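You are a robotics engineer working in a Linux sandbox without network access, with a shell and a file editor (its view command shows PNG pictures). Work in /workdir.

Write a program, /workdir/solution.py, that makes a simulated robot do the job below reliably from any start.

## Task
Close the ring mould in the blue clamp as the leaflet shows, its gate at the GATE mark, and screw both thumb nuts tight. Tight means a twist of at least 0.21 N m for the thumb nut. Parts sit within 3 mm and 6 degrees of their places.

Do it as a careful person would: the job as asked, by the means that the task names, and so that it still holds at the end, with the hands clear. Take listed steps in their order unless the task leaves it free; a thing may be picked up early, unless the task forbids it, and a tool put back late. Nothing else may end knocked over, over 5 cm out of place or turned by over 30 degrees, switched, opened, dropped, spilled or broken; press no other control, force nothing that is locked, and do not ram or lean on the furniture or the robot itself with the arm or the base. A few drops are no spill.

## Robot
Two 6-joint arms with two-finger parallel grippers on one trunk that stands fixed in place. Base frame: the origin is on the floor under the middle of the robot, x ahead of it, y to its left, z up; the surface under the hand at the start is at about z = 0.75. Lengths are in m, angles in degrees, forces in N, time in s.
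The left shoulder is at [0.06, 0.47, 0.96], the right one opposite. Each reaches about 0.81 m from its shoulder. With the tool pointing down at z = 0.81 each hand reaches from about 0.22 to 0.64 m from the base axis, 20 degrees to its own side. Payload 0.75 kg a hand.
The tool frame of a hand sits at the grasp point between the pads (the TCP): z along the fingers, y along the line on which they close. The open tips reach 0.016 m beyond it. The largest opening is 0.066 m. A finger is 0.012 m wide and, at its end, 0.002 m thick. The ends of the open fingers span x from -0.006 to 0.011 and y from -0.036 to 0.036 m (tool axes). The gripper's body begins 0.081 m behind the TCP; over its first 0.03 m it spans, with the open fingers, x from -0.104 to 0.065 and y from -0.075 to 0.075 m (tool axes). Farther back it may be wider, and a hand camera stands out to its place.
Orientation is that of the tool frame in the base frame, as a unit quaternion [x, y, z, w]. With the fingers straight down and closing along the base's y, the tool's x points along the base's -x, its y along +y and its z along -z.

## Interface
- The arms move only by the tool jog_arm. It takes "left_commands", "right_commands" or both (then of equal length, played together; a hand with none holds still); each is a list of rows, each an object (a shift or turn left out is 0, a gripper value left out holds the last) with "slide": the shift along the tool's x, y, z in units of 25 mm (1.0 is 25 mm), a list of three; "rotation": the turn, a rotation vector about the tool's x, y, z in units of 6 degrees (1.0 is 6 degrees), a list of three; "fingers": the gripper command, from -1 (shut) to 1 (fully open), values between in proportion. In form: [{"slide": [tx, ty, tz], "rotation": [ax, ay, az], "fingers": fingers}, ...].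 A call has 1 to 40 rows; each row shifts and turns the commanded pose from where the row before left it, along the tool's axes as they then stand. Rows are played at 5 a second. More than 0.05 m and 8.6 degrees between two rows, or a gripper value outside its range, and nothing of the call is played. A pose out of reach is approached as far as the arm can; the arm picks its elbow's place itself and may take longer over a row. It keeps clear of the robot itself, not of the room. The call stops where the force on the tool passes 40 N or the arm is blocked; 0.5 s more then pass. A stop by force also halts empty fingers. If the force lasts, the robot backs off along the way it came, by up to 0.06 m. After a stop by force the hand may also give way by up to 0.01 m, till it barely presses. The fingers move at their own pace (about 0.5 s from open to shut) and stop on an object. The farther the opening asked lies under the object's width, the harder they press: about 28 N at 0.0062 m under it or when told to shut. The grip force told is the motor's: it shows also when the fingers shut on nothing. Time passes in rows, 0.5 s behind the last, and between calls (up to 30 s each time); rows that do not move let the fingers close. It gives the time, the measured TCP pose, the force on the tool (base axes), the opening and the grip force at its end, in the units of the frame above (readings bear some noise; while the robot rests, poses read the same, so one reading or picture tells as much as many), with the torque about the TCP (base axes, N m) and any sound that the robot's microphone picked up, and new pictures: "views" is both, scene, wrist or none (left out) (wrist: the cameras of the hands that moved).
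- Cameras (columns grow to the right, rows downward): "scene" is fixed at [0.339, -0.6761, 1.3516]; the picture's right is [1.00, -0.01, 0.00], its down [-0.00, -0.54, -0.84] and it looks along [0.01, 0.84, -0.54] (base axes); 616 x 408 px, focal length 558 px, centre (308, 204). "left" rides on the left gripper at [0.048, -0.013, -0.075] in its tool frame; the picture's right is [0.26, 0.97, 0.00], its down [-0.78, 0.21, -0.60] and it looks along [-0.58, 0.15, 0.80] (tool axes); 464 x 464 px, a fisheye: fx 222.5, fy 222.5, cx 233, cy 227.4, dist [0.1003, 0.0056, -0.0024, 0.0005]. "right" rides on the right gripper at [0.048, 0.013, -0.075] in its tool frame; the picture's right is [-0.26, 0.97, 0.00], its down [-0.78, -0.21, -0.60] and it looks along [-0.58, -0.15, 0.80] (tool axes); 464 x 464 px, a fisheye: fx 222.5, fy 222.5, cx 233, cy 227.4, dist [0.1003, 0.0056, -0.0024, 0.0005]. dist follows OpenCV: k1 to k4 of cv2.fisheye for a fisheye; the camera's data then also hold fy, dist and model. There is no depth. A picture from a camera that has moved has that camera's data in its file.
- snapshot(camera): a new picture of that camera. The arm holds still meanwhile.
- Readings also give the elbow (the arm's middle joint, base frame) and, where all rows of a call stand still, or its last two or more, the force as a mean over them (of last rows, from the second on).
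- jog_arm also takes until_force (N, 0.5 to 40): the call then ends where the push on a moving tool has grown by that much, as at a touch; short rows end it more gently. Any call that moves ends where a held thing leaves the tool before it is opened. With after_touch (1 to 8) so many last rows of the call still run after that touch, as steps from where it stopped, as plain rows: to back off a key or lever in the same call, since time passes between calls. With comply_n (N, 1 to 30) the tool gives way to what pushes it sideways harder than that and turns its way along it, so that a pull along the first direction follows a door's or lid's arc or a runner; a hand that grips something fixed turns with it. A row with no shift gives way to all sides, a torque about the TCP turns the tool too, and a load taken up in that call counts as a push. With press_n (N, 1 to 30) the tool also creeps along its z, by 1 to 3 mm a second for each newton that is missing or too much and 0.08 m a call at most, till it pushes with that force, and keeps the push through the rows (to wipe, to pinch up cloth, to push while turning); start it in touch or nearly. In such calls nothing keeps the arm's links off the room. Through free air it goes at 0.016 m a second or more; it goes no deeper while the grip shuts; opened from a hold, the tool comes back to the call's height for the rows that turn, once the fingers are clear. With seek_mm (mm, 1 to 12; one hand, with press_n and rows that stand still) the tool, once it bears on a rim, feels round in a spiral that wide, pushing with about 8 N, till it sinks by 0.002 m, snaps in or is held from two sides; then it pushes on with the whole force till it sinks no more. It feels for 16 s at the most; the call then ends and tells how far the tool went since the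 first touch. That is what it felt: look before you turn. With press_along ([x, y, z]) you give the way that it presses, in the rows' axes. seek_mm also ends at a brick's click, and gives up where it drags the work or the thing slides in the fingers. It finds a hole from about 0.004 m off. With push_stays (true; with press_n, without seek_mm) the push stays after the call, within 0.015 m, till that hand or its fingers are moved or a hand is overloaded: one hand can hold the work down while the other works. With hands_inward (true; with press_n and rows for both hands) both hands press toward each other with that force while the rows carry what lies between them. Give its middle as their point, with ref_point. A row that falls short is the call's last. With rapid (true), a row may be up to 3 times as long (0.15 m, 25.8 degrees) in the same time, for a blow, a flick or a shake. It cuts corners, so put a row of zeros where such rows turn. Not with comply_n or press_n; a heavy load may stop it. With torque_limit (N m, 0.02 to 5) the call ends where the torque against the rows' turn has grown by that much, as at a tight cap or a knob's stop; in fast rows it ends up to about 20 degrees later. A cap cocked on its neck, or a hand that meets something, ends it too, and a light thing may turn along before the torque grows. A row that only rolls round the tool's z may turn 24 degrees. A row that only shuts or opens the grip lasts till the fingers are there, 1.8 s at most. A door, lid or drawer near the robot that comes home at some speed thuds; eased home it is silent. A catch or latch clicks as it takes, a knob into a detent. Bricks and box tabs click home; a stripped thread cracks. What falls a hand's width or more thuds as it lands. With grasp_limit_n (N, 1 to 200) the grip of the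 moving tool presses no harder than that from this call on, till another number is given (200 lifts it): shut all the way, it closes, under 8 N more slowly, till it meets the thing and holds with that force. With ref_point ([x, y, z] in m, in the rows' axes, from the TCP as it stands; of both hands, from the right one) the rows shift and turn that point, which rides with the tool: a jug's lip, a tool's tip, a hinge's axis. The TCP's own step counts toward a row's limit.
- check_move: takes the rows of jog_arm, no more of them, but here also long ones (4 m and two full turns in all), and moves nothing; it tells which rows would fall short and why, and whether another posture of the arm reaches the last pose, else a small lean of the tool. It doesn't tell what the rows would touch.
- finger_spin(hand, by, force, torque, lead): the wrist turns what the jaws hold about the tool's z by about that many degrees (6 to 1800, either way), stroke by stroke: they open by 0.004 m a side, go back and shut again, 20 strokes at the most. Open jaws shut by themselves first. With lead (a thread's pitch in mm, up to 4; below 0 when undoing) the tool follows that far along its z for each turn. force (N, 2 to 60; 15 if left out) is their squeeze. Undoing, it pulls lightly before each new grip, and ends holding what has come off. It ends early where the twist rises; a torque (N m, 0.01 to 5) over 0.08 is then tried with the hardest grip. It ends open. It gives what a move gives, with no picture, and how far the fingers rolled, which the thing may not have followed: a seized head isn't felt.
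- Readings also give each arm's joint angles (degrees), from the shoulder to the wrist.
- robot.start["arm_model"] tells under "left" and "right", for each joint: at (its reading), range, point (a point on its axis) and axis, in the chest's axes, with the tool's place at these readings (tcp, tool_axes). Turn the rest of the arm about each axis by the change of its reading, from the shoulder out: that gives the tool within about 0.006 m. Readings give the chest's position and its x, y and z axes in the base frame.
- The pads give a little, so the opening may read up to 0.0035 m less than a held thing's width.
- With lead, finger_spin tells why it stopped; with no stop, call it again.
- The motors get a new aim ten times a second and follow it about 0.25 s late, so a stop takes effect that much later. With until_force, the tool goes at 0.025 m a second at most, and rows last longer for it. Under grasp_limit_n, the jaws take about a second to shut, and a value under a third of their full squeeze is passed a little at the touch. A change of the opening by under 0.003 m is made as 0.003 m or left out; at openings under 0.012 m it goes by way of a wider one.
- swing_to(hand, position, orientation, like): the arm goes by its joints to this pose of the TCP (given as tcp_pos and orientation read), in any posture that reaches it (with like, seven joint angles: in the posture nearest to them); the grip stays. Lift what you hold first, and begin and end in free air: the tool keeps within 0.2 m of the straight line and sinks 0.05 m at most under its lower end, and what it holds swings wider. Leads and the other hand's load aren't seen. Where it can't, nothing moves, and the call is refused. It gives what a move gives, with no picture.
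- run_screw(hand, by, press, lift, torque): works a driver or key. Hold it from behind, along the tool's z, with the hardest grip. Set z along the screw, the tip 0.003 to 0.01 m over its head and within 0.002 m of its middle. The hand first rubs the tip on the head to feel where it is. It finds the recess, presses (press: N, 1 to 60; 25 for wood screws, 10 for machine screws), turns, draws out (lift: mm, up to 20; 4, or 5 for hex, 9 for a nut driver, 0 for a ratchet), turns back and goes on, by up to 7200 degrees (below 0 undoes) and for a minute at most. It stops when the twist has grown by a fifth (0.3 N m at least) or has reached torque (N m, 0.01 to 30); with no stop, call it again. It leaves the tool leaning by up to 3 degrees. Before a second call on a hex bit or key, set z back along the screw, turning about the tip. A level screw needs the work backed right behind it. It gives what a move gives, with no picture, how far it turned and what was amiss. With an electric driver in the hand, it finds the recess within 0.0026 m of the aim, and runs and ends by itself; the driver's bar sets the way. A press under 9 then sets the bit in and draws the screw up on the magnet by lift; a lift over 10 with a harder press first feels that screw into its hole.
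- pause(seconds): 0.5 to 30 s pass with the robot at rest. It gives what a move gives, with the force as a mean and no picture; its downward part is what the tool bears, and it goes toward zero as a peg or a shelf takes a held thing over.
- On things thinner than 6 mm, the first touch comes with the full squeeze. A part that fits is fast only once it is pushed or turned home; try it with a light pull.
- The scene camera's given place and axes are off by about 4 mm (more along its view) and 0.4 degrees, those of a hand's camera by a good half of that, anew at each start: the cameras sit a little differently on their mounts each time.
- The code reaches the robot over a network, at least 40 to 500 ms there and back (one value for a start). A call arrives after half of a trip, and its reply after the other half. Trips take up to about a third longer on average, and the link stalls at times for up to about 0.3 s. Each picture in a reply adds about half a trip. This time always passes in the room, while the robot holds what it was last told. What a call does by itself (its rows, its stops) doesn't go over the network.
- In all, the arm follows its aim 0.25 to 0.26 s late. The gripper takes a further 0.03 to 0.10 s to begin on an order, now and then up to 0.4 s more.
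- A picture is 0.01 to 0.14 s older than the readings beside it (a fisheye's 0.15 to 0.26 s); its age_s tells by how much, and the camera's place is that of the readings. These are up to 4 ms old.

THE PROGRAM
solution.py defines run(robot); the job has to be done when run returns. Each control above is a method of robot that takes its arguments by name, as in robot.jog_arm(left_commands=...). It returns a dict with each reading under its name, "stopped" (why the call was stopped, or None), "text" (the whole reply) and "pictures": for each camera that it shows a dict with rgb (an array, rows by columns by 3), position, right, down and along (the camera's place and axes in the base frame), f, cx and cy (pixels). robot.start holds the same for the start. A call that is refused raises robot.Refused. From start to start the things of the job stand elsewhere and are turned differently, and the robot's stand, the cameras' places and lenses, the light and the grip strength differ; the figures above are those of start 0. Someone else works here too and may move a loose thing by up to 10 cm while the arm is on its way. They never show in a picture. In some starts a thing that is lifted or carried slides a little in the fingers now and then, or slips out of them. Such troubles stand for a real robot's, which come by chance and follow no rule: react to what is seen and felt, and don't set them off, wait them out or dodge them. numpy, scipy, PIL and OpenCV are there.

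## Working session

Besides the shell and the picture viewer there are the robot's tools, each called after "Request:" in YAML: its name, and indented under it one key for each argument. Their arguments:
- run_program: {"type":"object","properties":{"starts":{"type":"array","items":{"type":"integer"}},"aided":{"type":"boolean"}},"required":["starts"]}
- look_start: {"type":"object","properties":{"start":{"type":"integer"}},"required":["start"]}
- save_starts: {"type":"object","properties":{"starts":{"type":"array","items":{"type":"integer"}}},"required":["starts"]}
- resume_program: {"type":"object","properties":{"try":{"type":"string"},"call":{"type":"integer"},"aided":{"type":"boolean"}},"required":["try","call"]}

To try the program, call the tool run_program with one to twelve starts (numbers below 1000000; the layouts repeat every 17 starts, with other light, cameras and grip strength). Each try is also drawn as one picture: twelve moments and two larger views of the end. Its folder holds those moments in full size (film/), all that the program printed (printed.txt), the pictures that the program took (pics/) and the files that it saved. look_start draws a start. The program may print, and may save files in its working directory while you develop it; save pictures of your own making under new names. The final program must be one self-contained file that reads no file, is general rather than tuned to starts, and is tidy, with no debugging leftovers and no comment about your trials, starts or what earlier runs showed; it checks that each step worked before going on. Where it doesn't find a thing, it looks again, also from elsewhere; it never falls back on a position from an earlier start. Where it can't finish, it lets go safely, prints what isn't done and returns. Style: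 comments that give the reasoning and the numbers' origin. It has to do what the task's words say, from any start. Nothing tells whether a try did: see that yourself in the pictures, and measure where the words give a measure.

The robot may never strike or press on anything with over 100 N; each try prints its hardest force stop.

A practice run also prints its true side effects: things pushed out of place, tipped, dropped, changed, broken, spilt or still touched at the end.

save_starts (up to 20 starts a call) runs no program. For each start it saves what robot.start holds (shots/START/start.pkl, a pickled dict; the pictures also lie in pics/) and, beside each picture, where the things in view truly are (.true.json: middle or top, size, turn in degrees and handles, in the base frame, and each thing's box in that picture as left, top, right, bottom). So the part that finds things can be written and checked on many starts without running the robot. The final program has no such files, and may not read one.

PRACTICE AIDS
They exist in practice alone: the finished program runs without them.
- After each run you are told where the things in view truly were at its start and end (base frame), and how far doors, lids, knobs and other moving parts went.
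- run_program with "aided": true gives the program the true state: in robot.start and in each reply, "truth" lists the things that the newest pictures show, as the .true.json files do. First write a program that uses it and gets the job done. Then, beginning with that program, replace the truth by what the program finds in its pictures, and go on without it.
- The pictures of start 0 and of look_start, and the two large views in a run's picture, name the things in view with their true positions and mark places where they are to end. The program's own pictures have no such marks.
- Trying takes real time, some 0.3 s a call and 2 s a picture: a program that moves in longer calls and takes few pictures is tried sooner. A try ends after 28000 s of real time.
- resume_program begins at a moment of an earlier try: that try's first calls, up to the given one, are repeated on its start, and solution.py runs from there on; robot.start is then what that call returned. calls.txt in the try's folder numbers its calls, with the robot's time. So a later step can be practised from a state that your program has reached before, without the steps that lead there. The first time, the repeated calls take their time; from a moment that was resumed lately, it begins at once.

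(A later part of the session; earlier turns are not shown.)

```bash
cd /workdir; cat dev/src/60_job.py
```

```text
# ---------------------------------------------------------------- the job

# Doubt in a pose before it is fitted to a picture, as standard deviations along and about x, y, z (mm, degrees).
RESTING = 3, 3, 0.6, 0.3, 0.3, 4  # a thing that lies flat
FREE = 10, 10, 10, 5, 5, 5  # the same, seen by a hand that isn't calibrated yet
STANDING = 3, 3, 0.1, 0.1, 0.1, 1  # a pin in a thing that has just been measured
LEANING = 5, 5, 6, 10, 10, 4  # a part that has fallen
SEATED = 0.6, 0.6, 0.5, 0.3, 0.3, 1  # a part that sits in the clamp
PLACED = 2, 2, 1, 2, 2, 3  # a part that has just been put in, and is to be checked
HELD = 2, 0.4, 2, 1, 3, 1  # in the tool's axes: the pads fix it sideways; along them it can slide and pivot
# Slides in the fingers (mm along the tool's x and z) to start fits from, which catch within about 2 mm.
SLIDES = [list(itertools.product(*steps)) for steps in (((0, -2.5, 2.5), (0, 2.5)), (range(-9, 10, 2), range(-6, 10, 3)))]
PIVOTS = -30, -15, 15, 30  # degrees; the same for the core, which turns easily between the pads
# Offsets (mm, along and across the pads) to try when a part doesn't enter; its chamfer catches within 1.2 mm.
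TRIALS = ((0, 0), (0, 0), (1.4, 0), (-1.4, 0), (0, 1.3), (0, -1.3),
          (1.4, 1.3), (-1.4, -1.3), (1.4, -1.3), (-1.4, 1.3), (3, 0), (-3, 0))
DROP = 2.5 * MM  # where the fingers would touch down first, a part may be let go from so high
EASY = 4  # the cost of a move that leans the hand by about 35 degrees
# Roll, outward lean and sideways lean (degrees) and opening (mm) for the pictures that calibrate a hand.
STATIONS = (0, -18, 0, 66), (80, 10, 15, 40), (0, 35, 0, 14), (-80, 20, -15, 66), (-140, 0, 10, 26)
FARTHEST = 0.68  # x beyond which neither arm reaches; the leaflet stands there
CLOSE, AFAR = 0.21, 0.34  # from the camera to what it looks at
TOUR = (0.4, 0.2), (0.52, -0.07), (0.53, 0.25), (0.35, -0.08)  # pictures of these spots cover all that the arms reach


class Job:
    """The two arms, what is known of the things, and the skills to find, take and put them."""

    def __init__(self, robot):
        self.robot = robot
        self.left, self.right = Arm(robot, "left"), Arm(robot, "right")
        self.parts = make_parts()
        self.everything = [p for entry in vars(self.parts).values() for p in (entry if isinstance(entry, list) else [entry])]
        self.no_good = []  # places where a part couldn't be set down

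    def around(self, *but):
        """The things whose places are known."""
        return [part for part in self.everything if part.pose is not None and part not in but]

    # ---- moving about

    def park(self, arm):
        """Back to the arm's own side, clear of the other arm and of the table."""
        self.travel(arm, frame([0.3, 0.75 * arm.shoulder[1], TABLE + 0.2]) @ DOWN)

    def travel(self, arm, tool):
        """Up, across over whatever stands near the way, and down to the pose."""
        other = self.right if arm is self.left else self.left
        if apart(other.tool, tool) < 0.3 and abs(other.tool[1, 3]) < 0.3:
            self.park(other)
        way = [arm.forward(q) for q in np.linspace(arm.joints, arm.joints_for(tool), 12) + arm.offset]
        span = max(0.07, arm.held.radius + 0.03 if arm.held else 0)
        top = TABLE
        for part in self.around(arm.held):
            points = carry(part.pose, np.vstack(part.clouds))
            near = cKDTree([carry(pose, TIPS)[:2] for pose in way]).query(points[:, :2])[0] < span
            top = points[near, 2].max(initial=top)
        lowest = carry(arm.grip, np.vstack(arm.held.clouds)) if arm.held else TIPS[None]
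        up, down = (max(0, top + 22 * MM - carry(pose, lowest)[:, 2].min()) for pose in (arm.tool, tool))
        if up:
            arm.line(self.within_reach(arm, raised(arm.tool, up)))
        arm.swing(self.within_reach(arm, raised(tool, down)))
        if down:
            arm.line(tool)

    @staticmethod
    def within_reach(arm, tool):
        """The pose, drawn toward the shoulder if the arm would be overstretched there."""
        inward = (arm.shoulder - tool[:3, 3]) * [1, 1, 0]
        for share in np.arange(0, 0.2, 0.005):
            if arm.joints_for(frame(share * inward) @ tool)[2] > LOWEST[2]:
                break
        return frame(share * inward) @ tool

    # ---- calibrating

    def calibrate(self, arm, anchor):
        """Find the camera's true mount from the fingers, then the joints' offsets from views of `anchor`."""
        shots = []
        for *angles, opening in STATIONS:
            self.travel(arm, viewpoint(arm, carry(anchor.pose, anchor.height * Z), 0.22, *angles))
            arm.fingers(opening * MM)
            shots.append((arm.look(), arm.joints))
        sights = [(View(view.picture, np.eye(4), arm.mount, view.opening), finger_edges(view.opening)) for view, _ in shots]
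        fingers = fit(sights, np.eye(4), arm.mount, (3, 3, 6, 0.3, 0.3, 0.3), (), (20, 12, 8, 5, 3, 2, 2))
        if fingers.match < 0.5:
            raise Trouble(f"the {arm.side} camera doesn't show its fingers where they should be")
        arm.mount = inv(fingers.pose) @ arm.mount
        sightings = {}
        for second, (number, (view, joints)) in itertools.product((False, True), enumerate(shots)):
            # The second round starts from the first one's result, and so can't slip onto a wrong edge.
            view.tool = arm.forward(joints + arm.offset)
            view.set_mount(arm.mount)
            pose = anchor.pose if second else search(view, anchor, TABLE, anchor.pose[:2, 3], 0.06, yaw_of(anchor.pose))[0][1]
            found = best_fit(view, anchor, [pose], FREE, ())
            if found.match > 0.6 and found.share > 0.5:
                spread = inv(found.information + np.eye(6)) + np.diag(np.repeat([0.15 * MM, 0.05 * DEG], 3) ** 2)
                sightings[number] = joints, inv(view.tool) @ found.pose, inv(np.linalg.cholesky(spread))
                misfit = self.solve_offsets(arm, anchor, sightings.values())
        if len(sightings) < 4 or misfit > 3:
            raise Trouble(f"the {arm.side} hand's views of the {anchor.name} don't agree")
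        arm.calibrated = True
        arm.read(arm.reply)

    @staticmethod
    def solve_offsets(arm, anchor, sightings):
        """The offsets that make all sightings show one flat pose; gives their misfit in standard deviations."""
        def misfits(values):
            pose = frame([*values[6:8], TABLE], Z * values[8])
            gaps = [(weight, inv(pose) @ arm.forward(joints + values[:6]) @ seen) for joints, seen, weight in sightings]
            # The arm's joints are off by about a degree, the wrist's by several.
            prior = values[:6] / (np.array([0.3, 1, 1, 4, 4, 4]) * DEG)
            return np.concatenate([weight @ np.r_[gap[:3, 3], rotvec(gap)] for weight, gap in gaps] + [prior])

        solution = least_squares(misfits, np.r_[arm.offset, anchor.pose[:2, 3], yaw_of(anchor.pose)], loss="soft_l1")
        arm.offset, anchor.pose = solution.x[:6], frame([*solution.x[6:8], TABLE], Z * solution.x[8])
        return np.sqrt(np.mean(solution.fun ** 2))

    def tie_arms(self, part):
        """Turn both arms' frames about their waists until they agree on where the part is."""
        arms, seen = (self.left, self.right), []
        for arm in arms:
            self.travel(arm, viewpoint(arm, part.pose[:3, 3], CLOSE))
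            if not self.confirm(arm.look(), part, 0.05):
                raise Trouble(f"the {arm.side} hand doesn't see the {part.name}")
            seen.append(part.pose)

        def turns(angles):
            return [frame(arm.shoulder) @ turn(Z, angle) @ frame(-arm.shoulder) for arm, angle in zip(arms, angles)]

        angles = least_squares(lambda angles: np.subtract(*(turns(angles) @ np.array(seen)))[:2, 3], [0, 0]).x
        if abs(angles).max() > 5 * DEG:
            raise Trouble(f"the two hands don't agree on the {part.name}")
        for arm, angle in zip(arms, angles):
            arm.offset[0] += angle
            arm.read(arm.reply)
        self.parts.clamp.pose = turns(angles)[0] @ self.parts.clamp.pose
        part.pose = turns(angles)[0] @ seen[0]

    # ---- looking at things

    def survey(self, again):
        parts = self.parts
        for part in self.everything:
            part.pose = part.base = None
        self.park(self.right)
        for arm, anchor in (self.left, parts.clamp), (self.right, parts.board):
            self.find([anchor], only=self.left)
            self.calibrate(arm, anchor)
        self.tie_arms(parts.board)
        self.find([parts.core, *parts.nuts, *parts.spacers, *parts.pins, parts.plate], parts.board.pose)
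        self.find([parts.pink, parts.yellow])

    def find(self, missing, near=None, only=None):
        """Look for things: about the pose `near`, then all over the table, then again from other sides.

        What is made out from afar or in part is only believed after a close look.
        """
        places = ([] if near is None else [(near[:2, 3], CLOSE)]) + [(xy, AFAR) for xy in TOUR]
        looks = [(*place, roll, True) for roll in (0, 60, -60) for place in places]
        while missing and looks:
            centre, distance, roll, planned = looks.pop(0)
            target = np.r_[centre, TABLE + 0.02]
            arm = only or self.nearer(target)
            self.travel(arm, viewpoint(arm, target, distance, roll))
            view = arm.look()
            for part in list(missing):
                seen = self.spot(view, part, centre, 0.7 * distance, RESTING if arm.calibrated else FREE)
                if seen and seen.sure:
                    if part.pose is None:
                        part.pose = seen.pose
                    self.shift(part, min(likenesses(part, seen.pose), key=lambda pose: norm(pose - part.pose)))
                    part.floor, part.base = seen.floor, seen.base
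                    missing.remove(part)
                    if part.fell:
                        self.confirm(view, part)
                elif seen and planned:
                    looks.insert(0, (seen.pose[:2, 3], CLOSE, roll, False))
        if missing:
            raise Trouble("not found: " + ", ".join(part.name for part in missing))

    def look_again(self, part):
        """Go and see where a resting thing is now."""
        arm = self.left if part is self.parts.clamp else self.nearer(part.pose[:3, 3])
        self.travel(arm, viewpoint(arm, part.pose[:3, 3], CLOSE))
        if not self.confirm(arm.look(), part, 0.04):
            self.find([part], part.pose)

    def nearer(self, point):
        return min(self.left, self.right, key=lambda arm: norm(arm.shoulder - point))

    def spot(self, view, part, centre, radius, doubt):
        """The best sighting of a part within `radius` of `centre` in a picture, or None."""
        return max(self.sightings(view, part, centre, radius, doubt), default=None,
                   key=lambda seen: seen.likeness * (1 if part.mirrors else seen.score))

    def sightings(self, view, part, centre, radius, doubt):
        # A load hides over half of a part's colour and outline.
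        allowance = 2.5 if any(other.rests_on(part) for other in self.around()) and part is not self.parts.board else 1
        for floor in {round(floor, 3) for base in [None] + self.around() for floor in self.floors(part, base)}:
            for likeness, guess in search(view, part, floor, centre, radius, count=20 if part.round else 3):
                likeness, base = likeness * allowance, self.under(part, guess)
                if (likeness < 0.45 or guess[0, 3] > FARTHEST or part.round and self.explained(view, part, guess)
                        or all(abs(floor - allowed) > 2 * MM for allowed in self.floors(part, base))):
                    continue
                # Beyond the table's edge, the screws in the robot's stand look like small parts.
                if part.round and not base and view.bare(carry(guess, ring(24) * (part.radius + 14 * MM))).mean() < 0.6:
                    continue
                seen = best_fit(view, part, [guess], doubt, self.around())
                seen.floor, seen.base, seen.likeness = floor, base, likeness
                seen.pose, marked = read_mark(view, part, seen.pose)
                # Look-alikes of the small parts (lettering, holes, drawings) have a likeness of up to 0.65.
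                seen.sure = (marked and likeness > (0.66 if part.round else 0.55) and seen.share > 0.7
                             and norm((view.eye - seen.pose)[:3, 3]) < 1.3 * CLOSE)
                if part.mirrors or seen.match > 0.6 and seen.score > 0.45:
                    yield seen

    def explained(self, view, part, pose):
        """Whether another round thing (a stud, a peg, a twin) is in the line of sight to the part's upper face."""
        eye = view.eye[:3, 3]
        beyond = eye + 1.5 * (carry(pose, part.height * Z)[None] - eye)
        return any(solid.hides(carry(inv(other.pose), eye), carry(inv(other.pose), beyond), 2 * MM, 2 * MM)[0]
                   for other in self.around(part) for solid in other.solids if isinstance(solid, Rod))

    def under(self, part, pose):
        """The highest known thing at this place, None for the table."""
        there = [other for other in self.around(part)
                 if not other.rests_on(part) and other.solids[0].outside(carry(inv(other.pose), pose[:3, 3])) < 0]
        return max(there, key=lambda other: other.floor + other.height, default=None)

    def floors(self, part, base):
        """The heights at which a part that is looked for can stand on `base`."""
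        if base is None:
            return [TABLE, TABLE + REST_HEIGHT] if part is self.parts.plate else [TABLE]
        if part in self.parts.pins and base is self.parts.board:
            return [TABLE + 6 * MM]  # in its holes
        return [base.floor + base.height] if not base.round and part.radius < base.radius else []

    def confirm(self, view, part, radius=0.018, doubt=RESTING):
        """Look for a resting part where it is believed to be, and correct its pose."""
        ground, floor = np.eye(4), part.floor
        if part.mirrors and part.base:  # a pin's end tells its height too roughly
            ground, floor, doubt = part.base.pose, floor - part.base.floor, STANDING
        flat = level(inv(ground) @ part.pose)
        flat[2, 3] = floor
        found = locate(view, part, ground @ flat, radius, doubt, self.around())
        if part.fell and not part.round:
            guesses = [part.pose] + [raised(flat, 6 * MM) @ turn(axis, 12 * DEG) for axis in (X, -X, Y / 2, -Y / 2)]
            leaning = best_fit(view, part, guesses, LEANING, self.around())
            if leaning.match > 0.8 and tilt_of(leaning.pose) > 3 * DEG and leaning.score > (found.score if found else 0.6):
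                found = leaning
        if found:
            self.shift(part, found.pose)
        return bool(found)

    def see_clamp(self, view):
        """Correct the clamp's pose, unless what is held hides all but a few centimetres of its outline."""
        clamp = self.parts.clamp
        if not self.confirm(view, clamp) and outline(view, clamp, clamp.pose, self.around()).silhouette.sum() > 30:
            raise Trouble("the clamp isn't where it was seen")

    def shift(self, part, pose):
        """Give a part a new pose, and take along what rests on it."""
        for other in self.around():
            if other.base is part:
                self.shift(other, pose @ inv(part.pose) @ other.pose)
        part.pose = pose

    def feel_grip(self, arm, view):
        """Measure how the held part sits in the fingers; tell whether it could be made out there."""
        part = arm.held
        if part.mirrors:
            return True  # a held pin's edges are too faint; where it stood when it was grasped tells more
        # The halves are of rubber and get narrower in the grip.
        squash = np.diag([min(1, (arm.opening + PAD_GIVE) / part.width) if part.turns == 1 else 1, 1, 1, 1])
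        pivots = [frame(TIPS) @ turn(Y, angle * DEG) @ frame(-TIPS) for angle in PIVOTS if part is self.parts.core]
        for slides in SLIDES:
            changes = [frame([x * MM, 0, z * MM]) for x, z in slides] + pivots
            guesses = [arm.tool @ change @ arm.grip @ squash for change in changes]
            found = best_fit(view, part, guesses, HELD, self.around(), arm.tool @ frame(TIPS))
            if found.match > 0.65 and found.score > 0.4:
                part.pose = found.pose @ inv(squash)
                arm.grip = inv(arm.tool) @ part.pose
                return True
        return False

    def clutter(self, centre, part):
        """A search tree of the spots on the table about `centre` that aren't seen to be bare, leaving out `part`."""
        spots = (grid(0.3, 4 * MM) + [*centre, TABLE]).reshape(-1, 3)
        bare = np.zeros(len(spots), bool)
        arm = self.right if self.left.held else self.left
        for roll in 0, 50:  # each picture shows what the fingers hide in the other
            self.travel(arm, viewpoint(arm, np.r_[centre, TABLE], AFAR, roll))
            view = arm.look()
            bare |= view.bare(spots)
            for other in self.around():
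                if other is part or other.rests_on(part):
                    bare |= other.hides(other.pose, view.eye[:3, 3], spots, 7 * MM, 7 * MM)
        for other in self.around(part):
            if other.floor < TABLE + 0.013:
                bare &= other.solids[0].outside(carry(inv(other.pose), spots)) > 0
        return cKDTree(spots[~bare])

    def free_places(self, part):
        """Poses on the bare table that have room for the part, as (cost, pose): the handiest, and a spread of the rest."""
        taken = self.clutter((0.36, 0.04), part)
        places = [frame([x, y, TABLE], Z * yaw) for x in np.arange(0.26, 0.56, 0.015) for y in np.arange(-0.13, 0.24, 0.015)
                  for yaw in ([0] if part.round else np.arange(0, 360 / part.turns, 15) * DEG)]
        rated = []
        for pose in places:
            room = taken.query(carry(pose, part.footprint))[0].min()
            if room > 9 * MM and all(apart(pose, other) > 0.04 for other in self.no_good):
                reach = max(norm(arm.shoulder - pose[:3, 3]) for arm in (self.left, self.right))
                rated.append(((reach - min(room, 0.04)) / 0.1 + 0.5 * (room < 16 * MM), pose))
        rated.sort(key=lambda entry: entry[0])
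        ranks = np.unique(np.geomspace(1, len(rated), 60).astype(int) - 1) if rated else []
        return [(rated[rank][0] - rated[0][0], rated[rank][1]) for rank in ranks]

    # ---- taking and putting

    def take(self, plan, part):
        arm = plan.arm
        part.pose = plan.source
        hold = inv(part.pose) @ plan.tool
        self.travel(arm, raised(plan.tool, 0.05))
        arm.fingers(part.opening)
        for height, radius in (part.height + 6 * MM, 0.018), (3 * MM, 0.006):
            view = arm.look()
            if part.base:
                self.confirm(view, part.base)
            if not self.confirm(view, part, radius):
                raise Trouble(f"the {part.name} isn't where it was seen")
            tool = part.pose @ hold
            arm.settle(raised(tool, height), 1.5 * MM, 2.5 * MM)
        arm.settle(tool, 0.9 * MM, 0.9 * MM)
        arm.close_on(part.name, part.width)
        arm.held, arm.grip = part, squeezed(inv(arm.tool) @ part.pose, part)
        arm.hold, part.base, part.fell = inv(arm.grip), None, False
        arm.line(raised(arm.tool, 0.025), step=4 * MM)

    @staticmethod
    def sink(arm, tool):
        """Go straight down, to 3 mm under the pose or until the way is blocked; gives the height left.

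        The push stays at 2 N: all fits are loose, and at twice that a part can slide up the pads.
        """
        stalls = 0
        while stalls < 2:
            left = arm.tool[2, 3] - tool[2, 3]
            if left < -2 * MM:
                break
            arm.steer(raised(tool, max(left - 3 * MM, -3 * MM)), -2 * stalls * Z)
            stalls = stalls + 1 if arm.tool[2, 3] - tool[2, 3] > left - 0.8 * MM else 0
        return arm.tool[2, 3] - tool[2, 3]

    @staticmethod
    def shake(arm, reach):
        """Rock a part that hangs on the step at the foot of a stud's thread, under a light push."""
        low, centre = raised(arm.tool, -3 * MM), frame(arm.held.pose[:3, 3])
        ways = ring(8)[[0, 4, 2, 6, 1, 5, 3, 7]] * reach  # to and fro through the middle, where it drops
        poses = [frame(way) @ centre @ turn(Z, twist * DEG) @ inv(centre) @ low for way in ways for twist in (-1, 1)]
        arm.follow([arm.joints_for(pose) for pose in poses + [low]], 0 * Z)

    def put(self, arm, base, seat, entry):
        """Lower the held part to the pose `seat` on `base`; it may first touch at `entry` above that."""
        part = arm.held
        cost, _, pose = best_way_to_put(arm, part, raised(inv(arm.grip), DROP), [(0, base.pose @ seat)], self.around(part))
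        if cost == np.inf:
            raise Trouble(f"the {part.name} can't be put in as it is held")
        seat = inv(base.pose) @ pose
        self.travel(arm, raised(pose @ inv(arm.grip), entry + 0.02))
        self.aim_at(arm, base, seat, entry + 0.01, 1.5 * MM)
        for ahead, aside in TRIALS:
            trial = frame((inv(base.pose) @ level(arm.tool))[:3, :2] @ [ahead * MM, aside * MM]) @ seat
            self.aim_at(arm, base, trial, entry + 3 * MM, 0.9 * MM)
            left = self.sink(arm, base.pose @ trial @ inv(arm.grip))
            for reach in (3, 4, 5, 6):
                if 3.5 * MM < left < entry - 5 * MM:
                    self.shake(arm, reach * MM)
                    left = self.sink(arm, base.pose @ trial @ inv(arm.grip))
            if left < 3.5 * MM and self.went_in(arm):
                return
            arm.line(raised(arm.tool, entry + 6 * MM - (part.pose - base.pose @ seat)[2, 3]))
        raise Trouble(f"the {part.name} doesn't go in")

    def went_in(self, arm):
        """Whether the held part has gone in with the hand; one that is caught on an edge may pivot instead."""
        part = arm.held
        if part in self.parts.nuts:
            return self.bites(arm)
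        if part not in self.parts.spacers:  # the stud keeps those straight
            self.feel_grip(arm, arm.look())
            if tilt_of(part.pose) > 10 * DEG:
                raise Trouble(f"the {part.name} has pivoted in the fingers")
        return True

    @staticmethod
    def bites(arm):
        """Give the held nut a first turn, and tell by a light pull whether the thread has caught."""
        def turn_nut(angle):
            centre = frame(arm.held.pose[:3, 3])
            poses = [centre @ turn(Z, -share * angle) @ inv(centre) @ arm.tool for share in np.linspace(0, 1, 20)[1:]]
            arm.follow([arm.joints_for(pose) for pose in poses], -1 * Z)

        angle = min(STROKE - arm.joints[5], 130 * DEG)
        turn_nut(angle)
        before = arm.tool
        arm.line(raised(before, 8 * MM), 3 * MM, 0 * Z)
        if (arm.tool - before)[2, 3] > 3 * MM:
            turn_nut(-angle)
            return False
        arm.held.turned = angle
        return True

    def aim_at(self, arm, base, seat, height, across):
        """Measure the held part and its seat in one picture, and bring it over that."""
        view = arm.look()
        if not self.feel_grip(arm, view):
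            raise Trouble(f"the {arm.held.name} doesn't sit in the fingers as it was taken")
        self.see_clamp(view)
        if base is not self.parts.clamp:
            self.confirm(view, base, 0, SEATED)
        arm.settle(raised(base.pose @ seat @ inv(arm.grip), height), across)

    def let_go(self, arm):
        part = arm.held
        arm.relax()
        arm.held = None
        arm.fingers(part.width + ROOM_TO_RELEASE)
        arm.line(raised(arm.tool, part.height + 0.015), step=4 * MM)

    def set_down(self, arm, places):
        """Stand the held part on the table, at the easiest of these places."""
        part = arm.held
        for hold in inv(arm.grip), arm.hold:  # if it hangs too askew for the arm to right it, the table will
            cost, tool, pose = best_way_to_put(arm, part, raised(hold, DROP), places, self.around(part))
            if cost < np.inf:
                break
        else:
            raise Trouble(f"there is no room to set the {part.name} down")
        self.travel(arm, raised(tool, 0.03))
        measured = self.feel_grip(arm, arm.look())
        tool = frame((pose - tool @ arm.grip)[:3, 3]) @ tool
        arm.settle(raised(tool, 0.015), 2 * MM, 2 * MM)
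        self.sink(arm, tool)
        if carry(part.pose, np.vstack(part.clouds))[:, 2].min() > TABLE + (4 if measured else 14) * MM:
            self.no_good.append(pose)
            raise Trouble(f"the {part.name} doesn't get down to the table")
        self.let_go(arm)
        part.pose = level(part.pose)
        part.floor = part.pose[2, 3] = TABLE

    def fetch(self, part, goal):
        """Get the part into the left hand, by way of the table if that makes for easier grasps."""
        def last_leg(source, limit=np.inf):
            return plan_move(self.left, part, source, [(0, goal)], obstacles, part in self.parts.nuts, limit)

        obstacles = self.around(part)
        direct = last_leg(part.pose)
        if direct.cost > EASY:
            limit = direct.cost - 1
            places = [(cost + last_leg(place, limit).cost, place) for cost, place in self.free_places(part)]
            first = min((plan_move(arm, part, part.pose, places, obstacles, limit=limit) for arm in (self.right, self.left)),
                        key=lambda plan: plan.cost)
            if first.arm:
                self.take(first, part)
                self.set_down(first.arm, [(0, first.goal)])
                direct = last_leg(part.pose)
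        if not direct.arm:
            raise Trouble(f"there is no way to take the {part.name} to its place")
        self.take(direct, part)


def squeezed(grip, part):
    """The pose of a part in the tool once the pads have centred it and set it square."""
    axis = np.cross(grip[:3, 2], np.cross(Y, grip[:3, 2])) if part.round else grip[:3, abs(grip[1, :2]).argmax()]
    square = frame(rotation=np.cross(axis * np.sign(axis[1]), Y))
    grip = frame(TIPS) @ square @ frame(-TIPS) @ grip
    grip[1, 3] = 0
    return grip
```

```bash
cd /workdir; cat dev/src/40_arm.py dev/src/50_plan.py
```

```text
# ---------------------------------------------------------------- the arms
# Joints: waist, shoulder, elbow, forearm roll, wrist pitch, wrist roll; all 0 with the arm stretched upward.

JOINT_AXES = Z, Y, Y, Z, Y, Z
# The arm model's ranges with a reserve; the elbow also keeps off its straight position.
LOWEST = np.array([-160, -60, 14, -120, 15, -165]) * DEG
HIGHEST = np.array([160, 80, 150, 120, 120, 165]) * DEG
STROKE = 155 * DEG  # the wrist rolls this far to either side to screw a nut on
# How far a motor's aim leads its joint while that slides, from the lag in either direction.
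FRICTION = np.array([0.2, 0.75, 0.38, 0.02, 0.04, 0.1]) * DEG
STIFFNESS = np.array([80, 80, 80, 20, 20, 20])  # N m per radian, from lag against force reading


class Arm:
    """One arm. Poses are those of the true tool: the readings, corrected by an offset for each joint."""

    def __init__(self, robot, side):
        self.robot, self.side = robot, side
        model = robot.start["arm_model"][side]
        point = np.array(model["point"])
        self.shoulder = point[1] + robot.start["chest position"]
        self.links = norm(point[3] - point[1]), norm(point[5] - point[3]), norm(model["tcp"] - point[5])
        self.offset, self.calibrated = np.zeros(6), False
        self.bias = np.zeros(6)  # the lead of the aims that a load takes up
        self.balked = []  # postures that it didn't get to
        self.held = self.grip = None  # the part in the fingers, and its pose in the tool
        self.hold = None  # the tool's pose in that part, as it was taken
        self.read(robot.start)
        self.aim = self.joints.copy()
        picture = robot.start["pictures"][side]
        axes = Rotation.from_matrix(np.c_[picture["right"], picture["down"], picture["along"]]).as_matrix()
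        self.mount = inv(self.tool) @ frame(picture["position"], axes)

    def forward(self, joints, jacobian=False):
        pose, axes, origins = frame(self.shoulder), [], []
        upper, lower, hand = self.links
        for angle, axis, length in zip(joints, JOINT_AXES, (0, upper, lower, 0, hand, 0)):
            axes.append(pose[:3, :3] @ axis)
            origins.append(pose[:3, 3])
            pose = pose @ turn(axis, angle) @ frame(Z * length)
        return np.cross(axes, pose[:3, 3] - np.array(origins)).T if jacobian else pose

    def inverse(self, pose):
        """Joint angles with the elbow up; the elbow is straight where the pose is out of reach."""
        upper, lower, hand = self.links
        wrist = pose[:3, 3] - hand * pose[:3, 2] - self.shoulder
        waist = np.arctan2(wrist[1], wrist[0])
        elbow = np.arccos(np.clip((wrist @ wrist - upper ** 2 - lower ** 2) / (2 * upper * lower), -1, 1))
        shoulder = np.arccos(wrist[2] / norm(wrist)) - np.arctan2(lower * np.sin(elbow), upper + lower * np.cos(elbow))
        r = turn(Y, -shoulder - elbow) @ turn(Z, -waist) @ pose
        return np.array([waist, shoulder, elbow, np.arctan2(r[1, 2], r[0, 2]),
                         np.arccos(np.clip(r[2, 2], -1, 1)), np.arctan2(r[2, 1], -r[2, 0])])

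    def joints_for(self, tool):
        return self.inverse(tool) - self.offset

    def reserve(self, tool):
        """The least angle that any joint has left to its limit at this pose."""
        joints = self.joints_for(tool)
        return np.minimum(joints - LOWEST, HIGHEST - joints).min()

    def read(self, reply):
        self.reply = reply
        self.opening = reply[self.side + "_opening"]
        self.joints = self.inverse(frame(reply[self.side + "_tcp_pos"],
                                         Rotation.from_quat(reply[self.side + "_orientation"]).as_matrix()))
        self.tool = self.forward(self.joints + self.offset)
        if self.held:
            self.held.pose = self.tool @ self.grip

    def jog(self, rows, **options):
        self.read(self.robot.jog_arm(**{self.side + "_commands": rows}, **options))
        stopped = self.reply["stopped"]
        if stopped or "out of reach" in self.reply["text"]:
            self.aim = self.joints.copy()  # the robot has dropped the pose it was told
        if self.held and self.opening < self.held.width - 5 * MM:
            part, self.held = self.held, None
            part.fell = True
            raise Trouble(f"the {part.name} has left the fingers")
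        if stopped:
            raise Trouble(f"the {self.side} arm was stopped: {stopped}")

    def play(self, aims):
        """Send the motors through these aims, a row for each unless that is over a row's limits."""
        rows, last = [], self.aim
        for aim in aims:
            step = inv(self.forward(last)) @ self.forward(aim)
            count = int(max(norm(step[:3, 3]) / 0.04, norm(rotvec(step)) / (7.5 * DEG))) + 1
            poses = [self.forward(joints) for joints in np.linspace(last, aim, count + 1)]
            for a, b in zip(poses, poses[1:]):
                step = inv(a) @ b
                rows.append({"slide": (step[:3, 3] / 0.025).tolist(), "rotation": (rotvec(step) / (6 * DEG)).tolist()})
            last = aim
        self.aim = last
        for first in range(0, len(rows), 40):
            self.jog(rows[first:first + 40])

    def follow(self, path, force=None):
        """Lead the joints along `path`, each aim ahead by its friction; `force` is to act on the work.

        In free air (no force given) any lag beyond the friction is put down to the load.
        """
        start = self.joints
        push = 0 if force is None else self.forward(start, True).T @ force / STIFFNESS
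        leads = np.clip(5 * np.diff([start, *path], axis=0), -FRICTION, FRICTION)
        aims = list(path + leads + self.bias + push)
        if len(aims) == 1:
            # The robot passes over changes of under 1.5 mm, so a small one goes by way of
            # a detour that stays within the shoulder's friction and moves nothing.
            aims.insert(0, aims[0] - np.eye(6)[1] * np.copysign(0.5 * DEG, leads[0, 1]))
        self.play(aims)
        if force is None:
            # Each move ends with a scatter of some 0.2 degrees, so short ones only count in part.
            travel, lag = self.joints - start, self.aim - self.joints - self.bias
            friction = np.clip(lag + 5 * travel * (travel * leads[-1] > 0), -FRICTION, FRICTION)
            self.bias += (0.35 + 0.5 * ramp(abs(travel).max(), 0, 15 * DEG)) * (lag - friction)

    def swing(self, tool):
        """Go by the joints, starting and ending gently."""
        goal = self.joints_for(tool)
        length = max(norm((tool - self.tool)[:3, 3]) / 0.025, abs(goal - self.joints).max() / (5 * DEG))
        share = (1 - np.cos(np.linspace(0, np.pi, int(length) + 3)[1:, None])) / 2
        self.follow(self.joints + share * (goal - self.joints))

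    def line(self, tool, step=8 * MM, force=None):
        """Go straight to a pose whose orientation is about the present one."""
        if norm(rotvec(tool @ inv(self.tool))) > 12 * DEG or self.reserve(tool) < -2 * DEG:
            raise Trouble(f"the {self.side} arm can't go straight to where it is needed")
        shift = (self.tool - tool)[:3, 3]
        left = np.linspace(1, 0, int(norm(shift) / step) + 2)[1:]
        self.follow([self.joints_for(frame(share * shift) @ tool) for share in left], force)

    def steer(self, tool, force=None):
        """Go to a pose nearby, leaning the hand about its load to take up the last 1.5 mm.

        The wrist has next to no friction and does that better than the arm's joints can.
        """
        wrist, pivot = -Z * self.links[2], carry(tool, self.point())
        gap = (carry(self.tool, wrist) - carry(tool, wrist)) * [1, 1, 0]
        gap *= min(1, 1.5 * MM / (norm(gap) + 1e-9)) * (norm(gap) < 4 * MM)
        lever = carry(tool, wrist) - pivot
        self.line(frame(pivot, np.cross(lever, gap) / (lever @ lever)) @ frame(-pivot) @ tool, force=force)

    def point(self):
        """What is being aimed, in the tool: the held part's underside, or the fingertips."""
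        return self.grip[:3, 3] if self.held else TIPS

    def settle(self, tool, across, height=1 * MM):
        """Correct the pose until it is right within these bounds; after eight tries, three times as much will do."""
        for slack in [1] * 8 + [3] * 4:
            error = (carry(tool, self.point()) - carry(self.tool, self.point())) / slack
            if norm(error[:2]) < across and abs(error[2]) < height and norm(rotvec(tool @ inv(self.tool))) < slack * DEG:
                return
            self.steer(tool)
        self.balked.append(self.joints_for(tool))
        raise Trouble(f"the {self.side} arm doesn't get to where it is needed")

    def roll(self, angle, step=23 * DEG, **options):
        """Turn the wrist alone; gives how far it went."""
        before, count = self.joints[5], int(abs(angle) / step) + 1
        self.aim = self.aim + np.eye(6)[5] * angle
        self.jog([{"rotation": [0, 0, angle / count / (6 * DEG)]}] * count, **options)
        return self.joints[5] - before

    def twist(self):
        """The torque with which the work resists a forward roll; the wrist's friction adds up to 0.1 N m."""
        return -self.tool[:3, 2] @ self.reply[self.side + "_torque"]

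    def relax(self):
        """Take all push off the work."""
        self.play([self.joints + self.bias])

    def fingers(self, opening):
        self.jog([{"fingers": float(np.clip(2 * opening / FULL_OPENING - 1, -1, 1))}, {}])

    def close_on(self, name, width):
        self.relax()
        self.fingers(0)
        self.check_grip(name, width)

    def check_grip(self, name, width):
        if abs(self.opening + PAD_GIVE - width) > 3 * MM:
            raise Trouble(f"the fingers aren't closed on the {name}")

    def look(self):
        self.jog([{}], views="wrist")
        return View(self.reply["pictures"][self.side], self.tool, self.mount, self.opening, self.held)


# ---------------------------------------------------------------- choosing grasps

DOWN = frame(rotation=np.diag([-1.0, 1.0, -1.0]))  # fingers down; the camera is on the side of -x
BODY_PLANES = ConvexHull(BODY).equations
ROOM_TO_RELEASE = 6 * MM  # how much wider than the part the fingers open
# The robot won't bring these points of the hand (rail ends, motor, wrist) nearer to its trunk than this x; found with check_move.
BULK, TRUNK = np.array([(0, -60, -120), (0, 60, -120), (-90, 0, -120), (0, 0, -200)]) * MM, 0.197
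LIFT = 0.1  # the highest that a part is carried over the table: 24 mm over the studs


def hand_gaps(tool, opening, obstacles):
    """The gaps between the hand and the table, the trunk and each solid near it."""
    corners = carry(tool, np.vstack([on_finger(np.vstack(FINGER), side, opening) for side in (-1, 1)] + [BODY]))
    gaps = [corners[:, 2].min() - TABLE, carry(tool, BULK)[:, 0].min() - TRUNK]
    for part in obstacles:
        if apart(part.pose, tool) < part.radius + 0.17:
            local, to_tool = carry(inv(part.pose), corners), inv(tool) @ part.pose
            for solid, cloud in zip(part.solids, part.clouds):
                gap = np.maximum(solid.outside(local), local[:, 2] - solid.top).min()
                points = carry(to_tool, cloud)
                folded = np.c_[points[:, 0], abs(points[:, 1]) - opening / 2, points[:, 2]]
                for where, planes in [(points, BODY_PLANES)] + [(folded, planes) for planes in FINGER_PLANES]:
                    gap = min(gap, (where @ planes[:, :3].T + planes[:, 3]).max(1).min())
                gaps.append(gap)
    return np.array(gaps)


def strain(arm, tool, rise):
    """How awkward a pose is for the arm, from which it also has to go up by `rise`; inf if it can't."""
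    high = raised(tool, rise)
    if min(arm.reserve(tool), arm.reserve(high)) < 0:
        return np.inf
    joints = arm.joints_for(high)
    balks = sum(abs(arm.joints_for(tool) - balked).max() < 8 * DEG for balked in arm.balked)
    return (max(0, 42 * DEG - joints[2]) / (20 * DEG)) ** 2 + 0.1 * (joints[5] / (90 * DEG)) ** 2 + 4 * balks


def easiest(arm, choices, opening, obstacles, rise, limit=np.inf):
    """Of (cost, tool pose, anything) choices the cheapest under `limit`, counting strain and nearness to obstacles."""
    def nearness(tool):
        gaps = hand_gaps(tool, opening, obstacles)
        return 3 * np.exp(-gaps / (2 * MM)).sum() if gaps.min() > -0.5 * MM else np.inf

    # Both take time to work out, so they are only added to the choice that is in the lead.
    surcharges = (lambda tool: strain(arm, tool, rise)), nearness
    queue = sorted((cost, number, 0, tool, extra) for number, (cost, tool, extra) in enumerate(choices))
    while queue and queue[0][0] < limit:
        cost, number, added, tool, extra = queue[0]
        if added == len(surcharges):
            return cost, tool, extra
        heapq.heapreplace(queue, (cost + surcharges[added](tool), number, added + 1, tool, extra))
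    return np.inf, None, None


def likenesses(part, pose):
    return [pose @ turn(Z, 2 * np.pi * k / part.turns) for k in range(part.turns)]


def holds(part, upright):
    """The ways to hold a part, as (cost, pose of the tool in the part).

    Leaning about the line of closing leaves the pads flat on the part, and each 10 degrees
    of it add some 30 mm to the arm's reach.
    """
    if part.round:
        headings, shifts = [0], [0]
    else:
        across = 0 if part.solids[0].high[0] > part.solids[0].high[1] else np.pi / 2
        headings, shifts = across + np.arange(2 // part.turns) * np.pi, (-20, -10, 0, 10, 20)
    for heading, shift, lean in itertools.product(headings, shifts, [0] if upright else range(-20, 51, 10)):
        corner = (TIP_FRONT - TIPS)[0] * abs(np.sin(lean * DEG))
        tips = frame([shift * MM, 0, part.pinch + corner]) @ turn(Y, -lean * DEG) @ DOWN
        yield (lean / 22) ** 2 + (shift / 15) ** 2, turn(Z, heading) @ tips @ frame(-TIPS)


def ways_to_take(part, pose, hold):
    """Choices for easiest(). The far plate may be taken askew: the closing pads set it square."""
    tips, across = frame(carry(hold, TIPS)), hold[:3, 1]
    skews = [(0, 0)] if part.turns != 2 else itertools.product((0, -10, 10, -20, 20, -27, 27), (0, -4, 4, -8, 8))
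    for (skew, roll), likeness in itertools.product(skews, likenesses(part, pose)):
        askew = turn(Z, skew * DEG) @ turn(np.cross(across, Z), roll * DEG)
        lower = part.width / 2 * abs(np.sin(roll * DEG))  # so that the higher fingertip still meets the part's side
        yield (skew / 10) ** 2 + (roll / 3) ** 2, likeness @ raised(tips, -lower) @ askew @ inv(tips) @ hold, likeness


def plan_move(arm, part, source, goals, obstacles, upright=False, limit=np.inf):
    """The cheapest way for one arm to take the part from the pose `source` to one of the (cost, pose) `goals`."""
    best = SimpleNamespace(cost=limit, arm=None)
    for cost, hold in sorted(holds(part, upright), key=lambda way: way[0]):
        if cost >= best.cost:
            break
        taking, tool, likeness = easiest(arm, ways_to_take(part, source, hold), part.opening, obstacles, 0.05, best.cost - cost)
        if tool is not None:
            putting, _, goal = best_way_to_put(arm, part, hold, goals, obstacles, best.cost - cost - taking)
            if goal is not None:
                best = SimpleNamespace(cost=cost + taking + putting, arm=arm, tool=tool, source=likeness, goal=goal)
    return best


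def best_way_to_put(arm, part, hold, goals, obstacles, limit=np.inf):
    """The result of easiest() for a part that is held so; its last item is the pose that the part gets."""
    choices = [(cost, pose @ hold, pose) for cost, goal in goals for pose in likenesses(part, goal)]
    rise = TABLE + LIFT - choices[0][2][2, 3] if choices else 0
    return easiest(arm, choices, part.width + ROOM_TO_RELEASE, obstacles, rise, limit)


def viewpoint(arm, target, distance, roll=0, lean=0, sideways=0):
    """A pose that shows `target` in the upper half of the picture, where no finger is; angles in degrees.

    The outward lean is changed as far as the arm needs.
    """
    outward = turn(Z, np.arctan2(*(target - arm.shoulder)[1::-1]))
    in_tool = arm.mount[:3, 3] * [1, 0, 1] + carry(turn(Y, -6 * DEG), distance * Z)
    for more in sorted(range(-30, 80, 3), key=abs):
        attitude = outward @ turn(X, sideways * DEG) @ turn(Y, -(lean + more) * DEG) @ turn(Z, roll * DEG) @ DOWN
        tool = frame(target) @ attitude @ frame(-in_tool)
        if arm.reserve(tool) > 0 and arm.joints_for(tool)[2] > 30 * DEG:
            return tool
    raise Trouble("a place is too far away to be looked at")


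# ---------------------------------------------------------------- sliding the clamp

UPRIGHT_REACH = 0.575  # from the shoulder; an upright hand at a nut then still has the elbow bent by 30 degrees
GYRATION = 0.065  # the clamp's friction torque over its friction force, from how it turns when pulled at a stud
STUD_OPENING = 22 * MM


def overreach(arm, pose):
    """How far the farther stud of a clamp at this pose is beyond an upright hand's reach."""
    return norm((carry(pose, np.outer(STUDS, X) * MM) - arm.shoulder)[:, :2], axis=1).max() - UPRIGHT_REACH


def pulled(pose, stud, way):
    """The clamp's pose after its stud (a point in the clamp) has been drawn along a short `way`."""
    at = carry(pose, stud)
    lever = (at - pose[:3, 3]) * [1, 1, 0]
    return frame(at + way, np.cross(lever, way) / (lever @ lever + GYRATION ** 2)) @ frame(-at) @ pose


def plan_pull(arm, clamp, clutter, obstacles):
    """The pull at a stud that does most to bring both studs within reach, or None if none gains 5 mm.

    The fingers close along the pull, for across it the stud would slip out.
    """
    def room(pose):
        return clutter.query(carry(pose, clamp.footprint))[0].min()

    pulls, margin = [], min(8 * MM, room(clamp.pose) - 1 * MM)
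    for x, direction in itertools.product(STUDS, ring(36)):
        stud, pose = np.array([x, 0, 26]) * MM, clamp.pose
        for length in np.arange(5, 100, 5) * MM:
            pose = pulled(pose, stud, 5 * MM * direction)
            if room(pose) < margin:
                break
            if overreach(arm, pose) < overreach(arm, clamp.pose) - 5 * MM:
                pulls.append((max(overreach(arm, pose), -0.012) + 0.15 * length, stud, direction, length))
    for _, stud, direction, length in sorted(pulls, key=lambda pull: pull[0]):
        tips = frame(carry(clamp.pose, stud), Z * np.arctan2(direction[1], direction[0]))
        choices = []
        for heading, skew, lean, roll in itertools.product((-90, 90), (0, -20, 20), (0, -15, 15), (0, -5, 5)):
            tool = tips @ turn(Z, (heading + skew) * DEG) @ turn(X, roll * DEG) @ turn(Y, lean * DEG) @ DOWN @ frame(-TIPS)
            at_end = strain(arm, frame(direction * length) @ tool, 0.06)
            choices.append(((skew / 20) ** 2 + (lean / 20) ** 2 + (roll / 6) ** 2 + at_end, tool, None))
        cost, tool, _ = easiest(arm, choices, STUD_OPENING, obstacles, 0.06)
        if cost < 6:
            return SimpleNamespace(tool=tool, stud=stud, direction=direction, length=length)
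    return None
```

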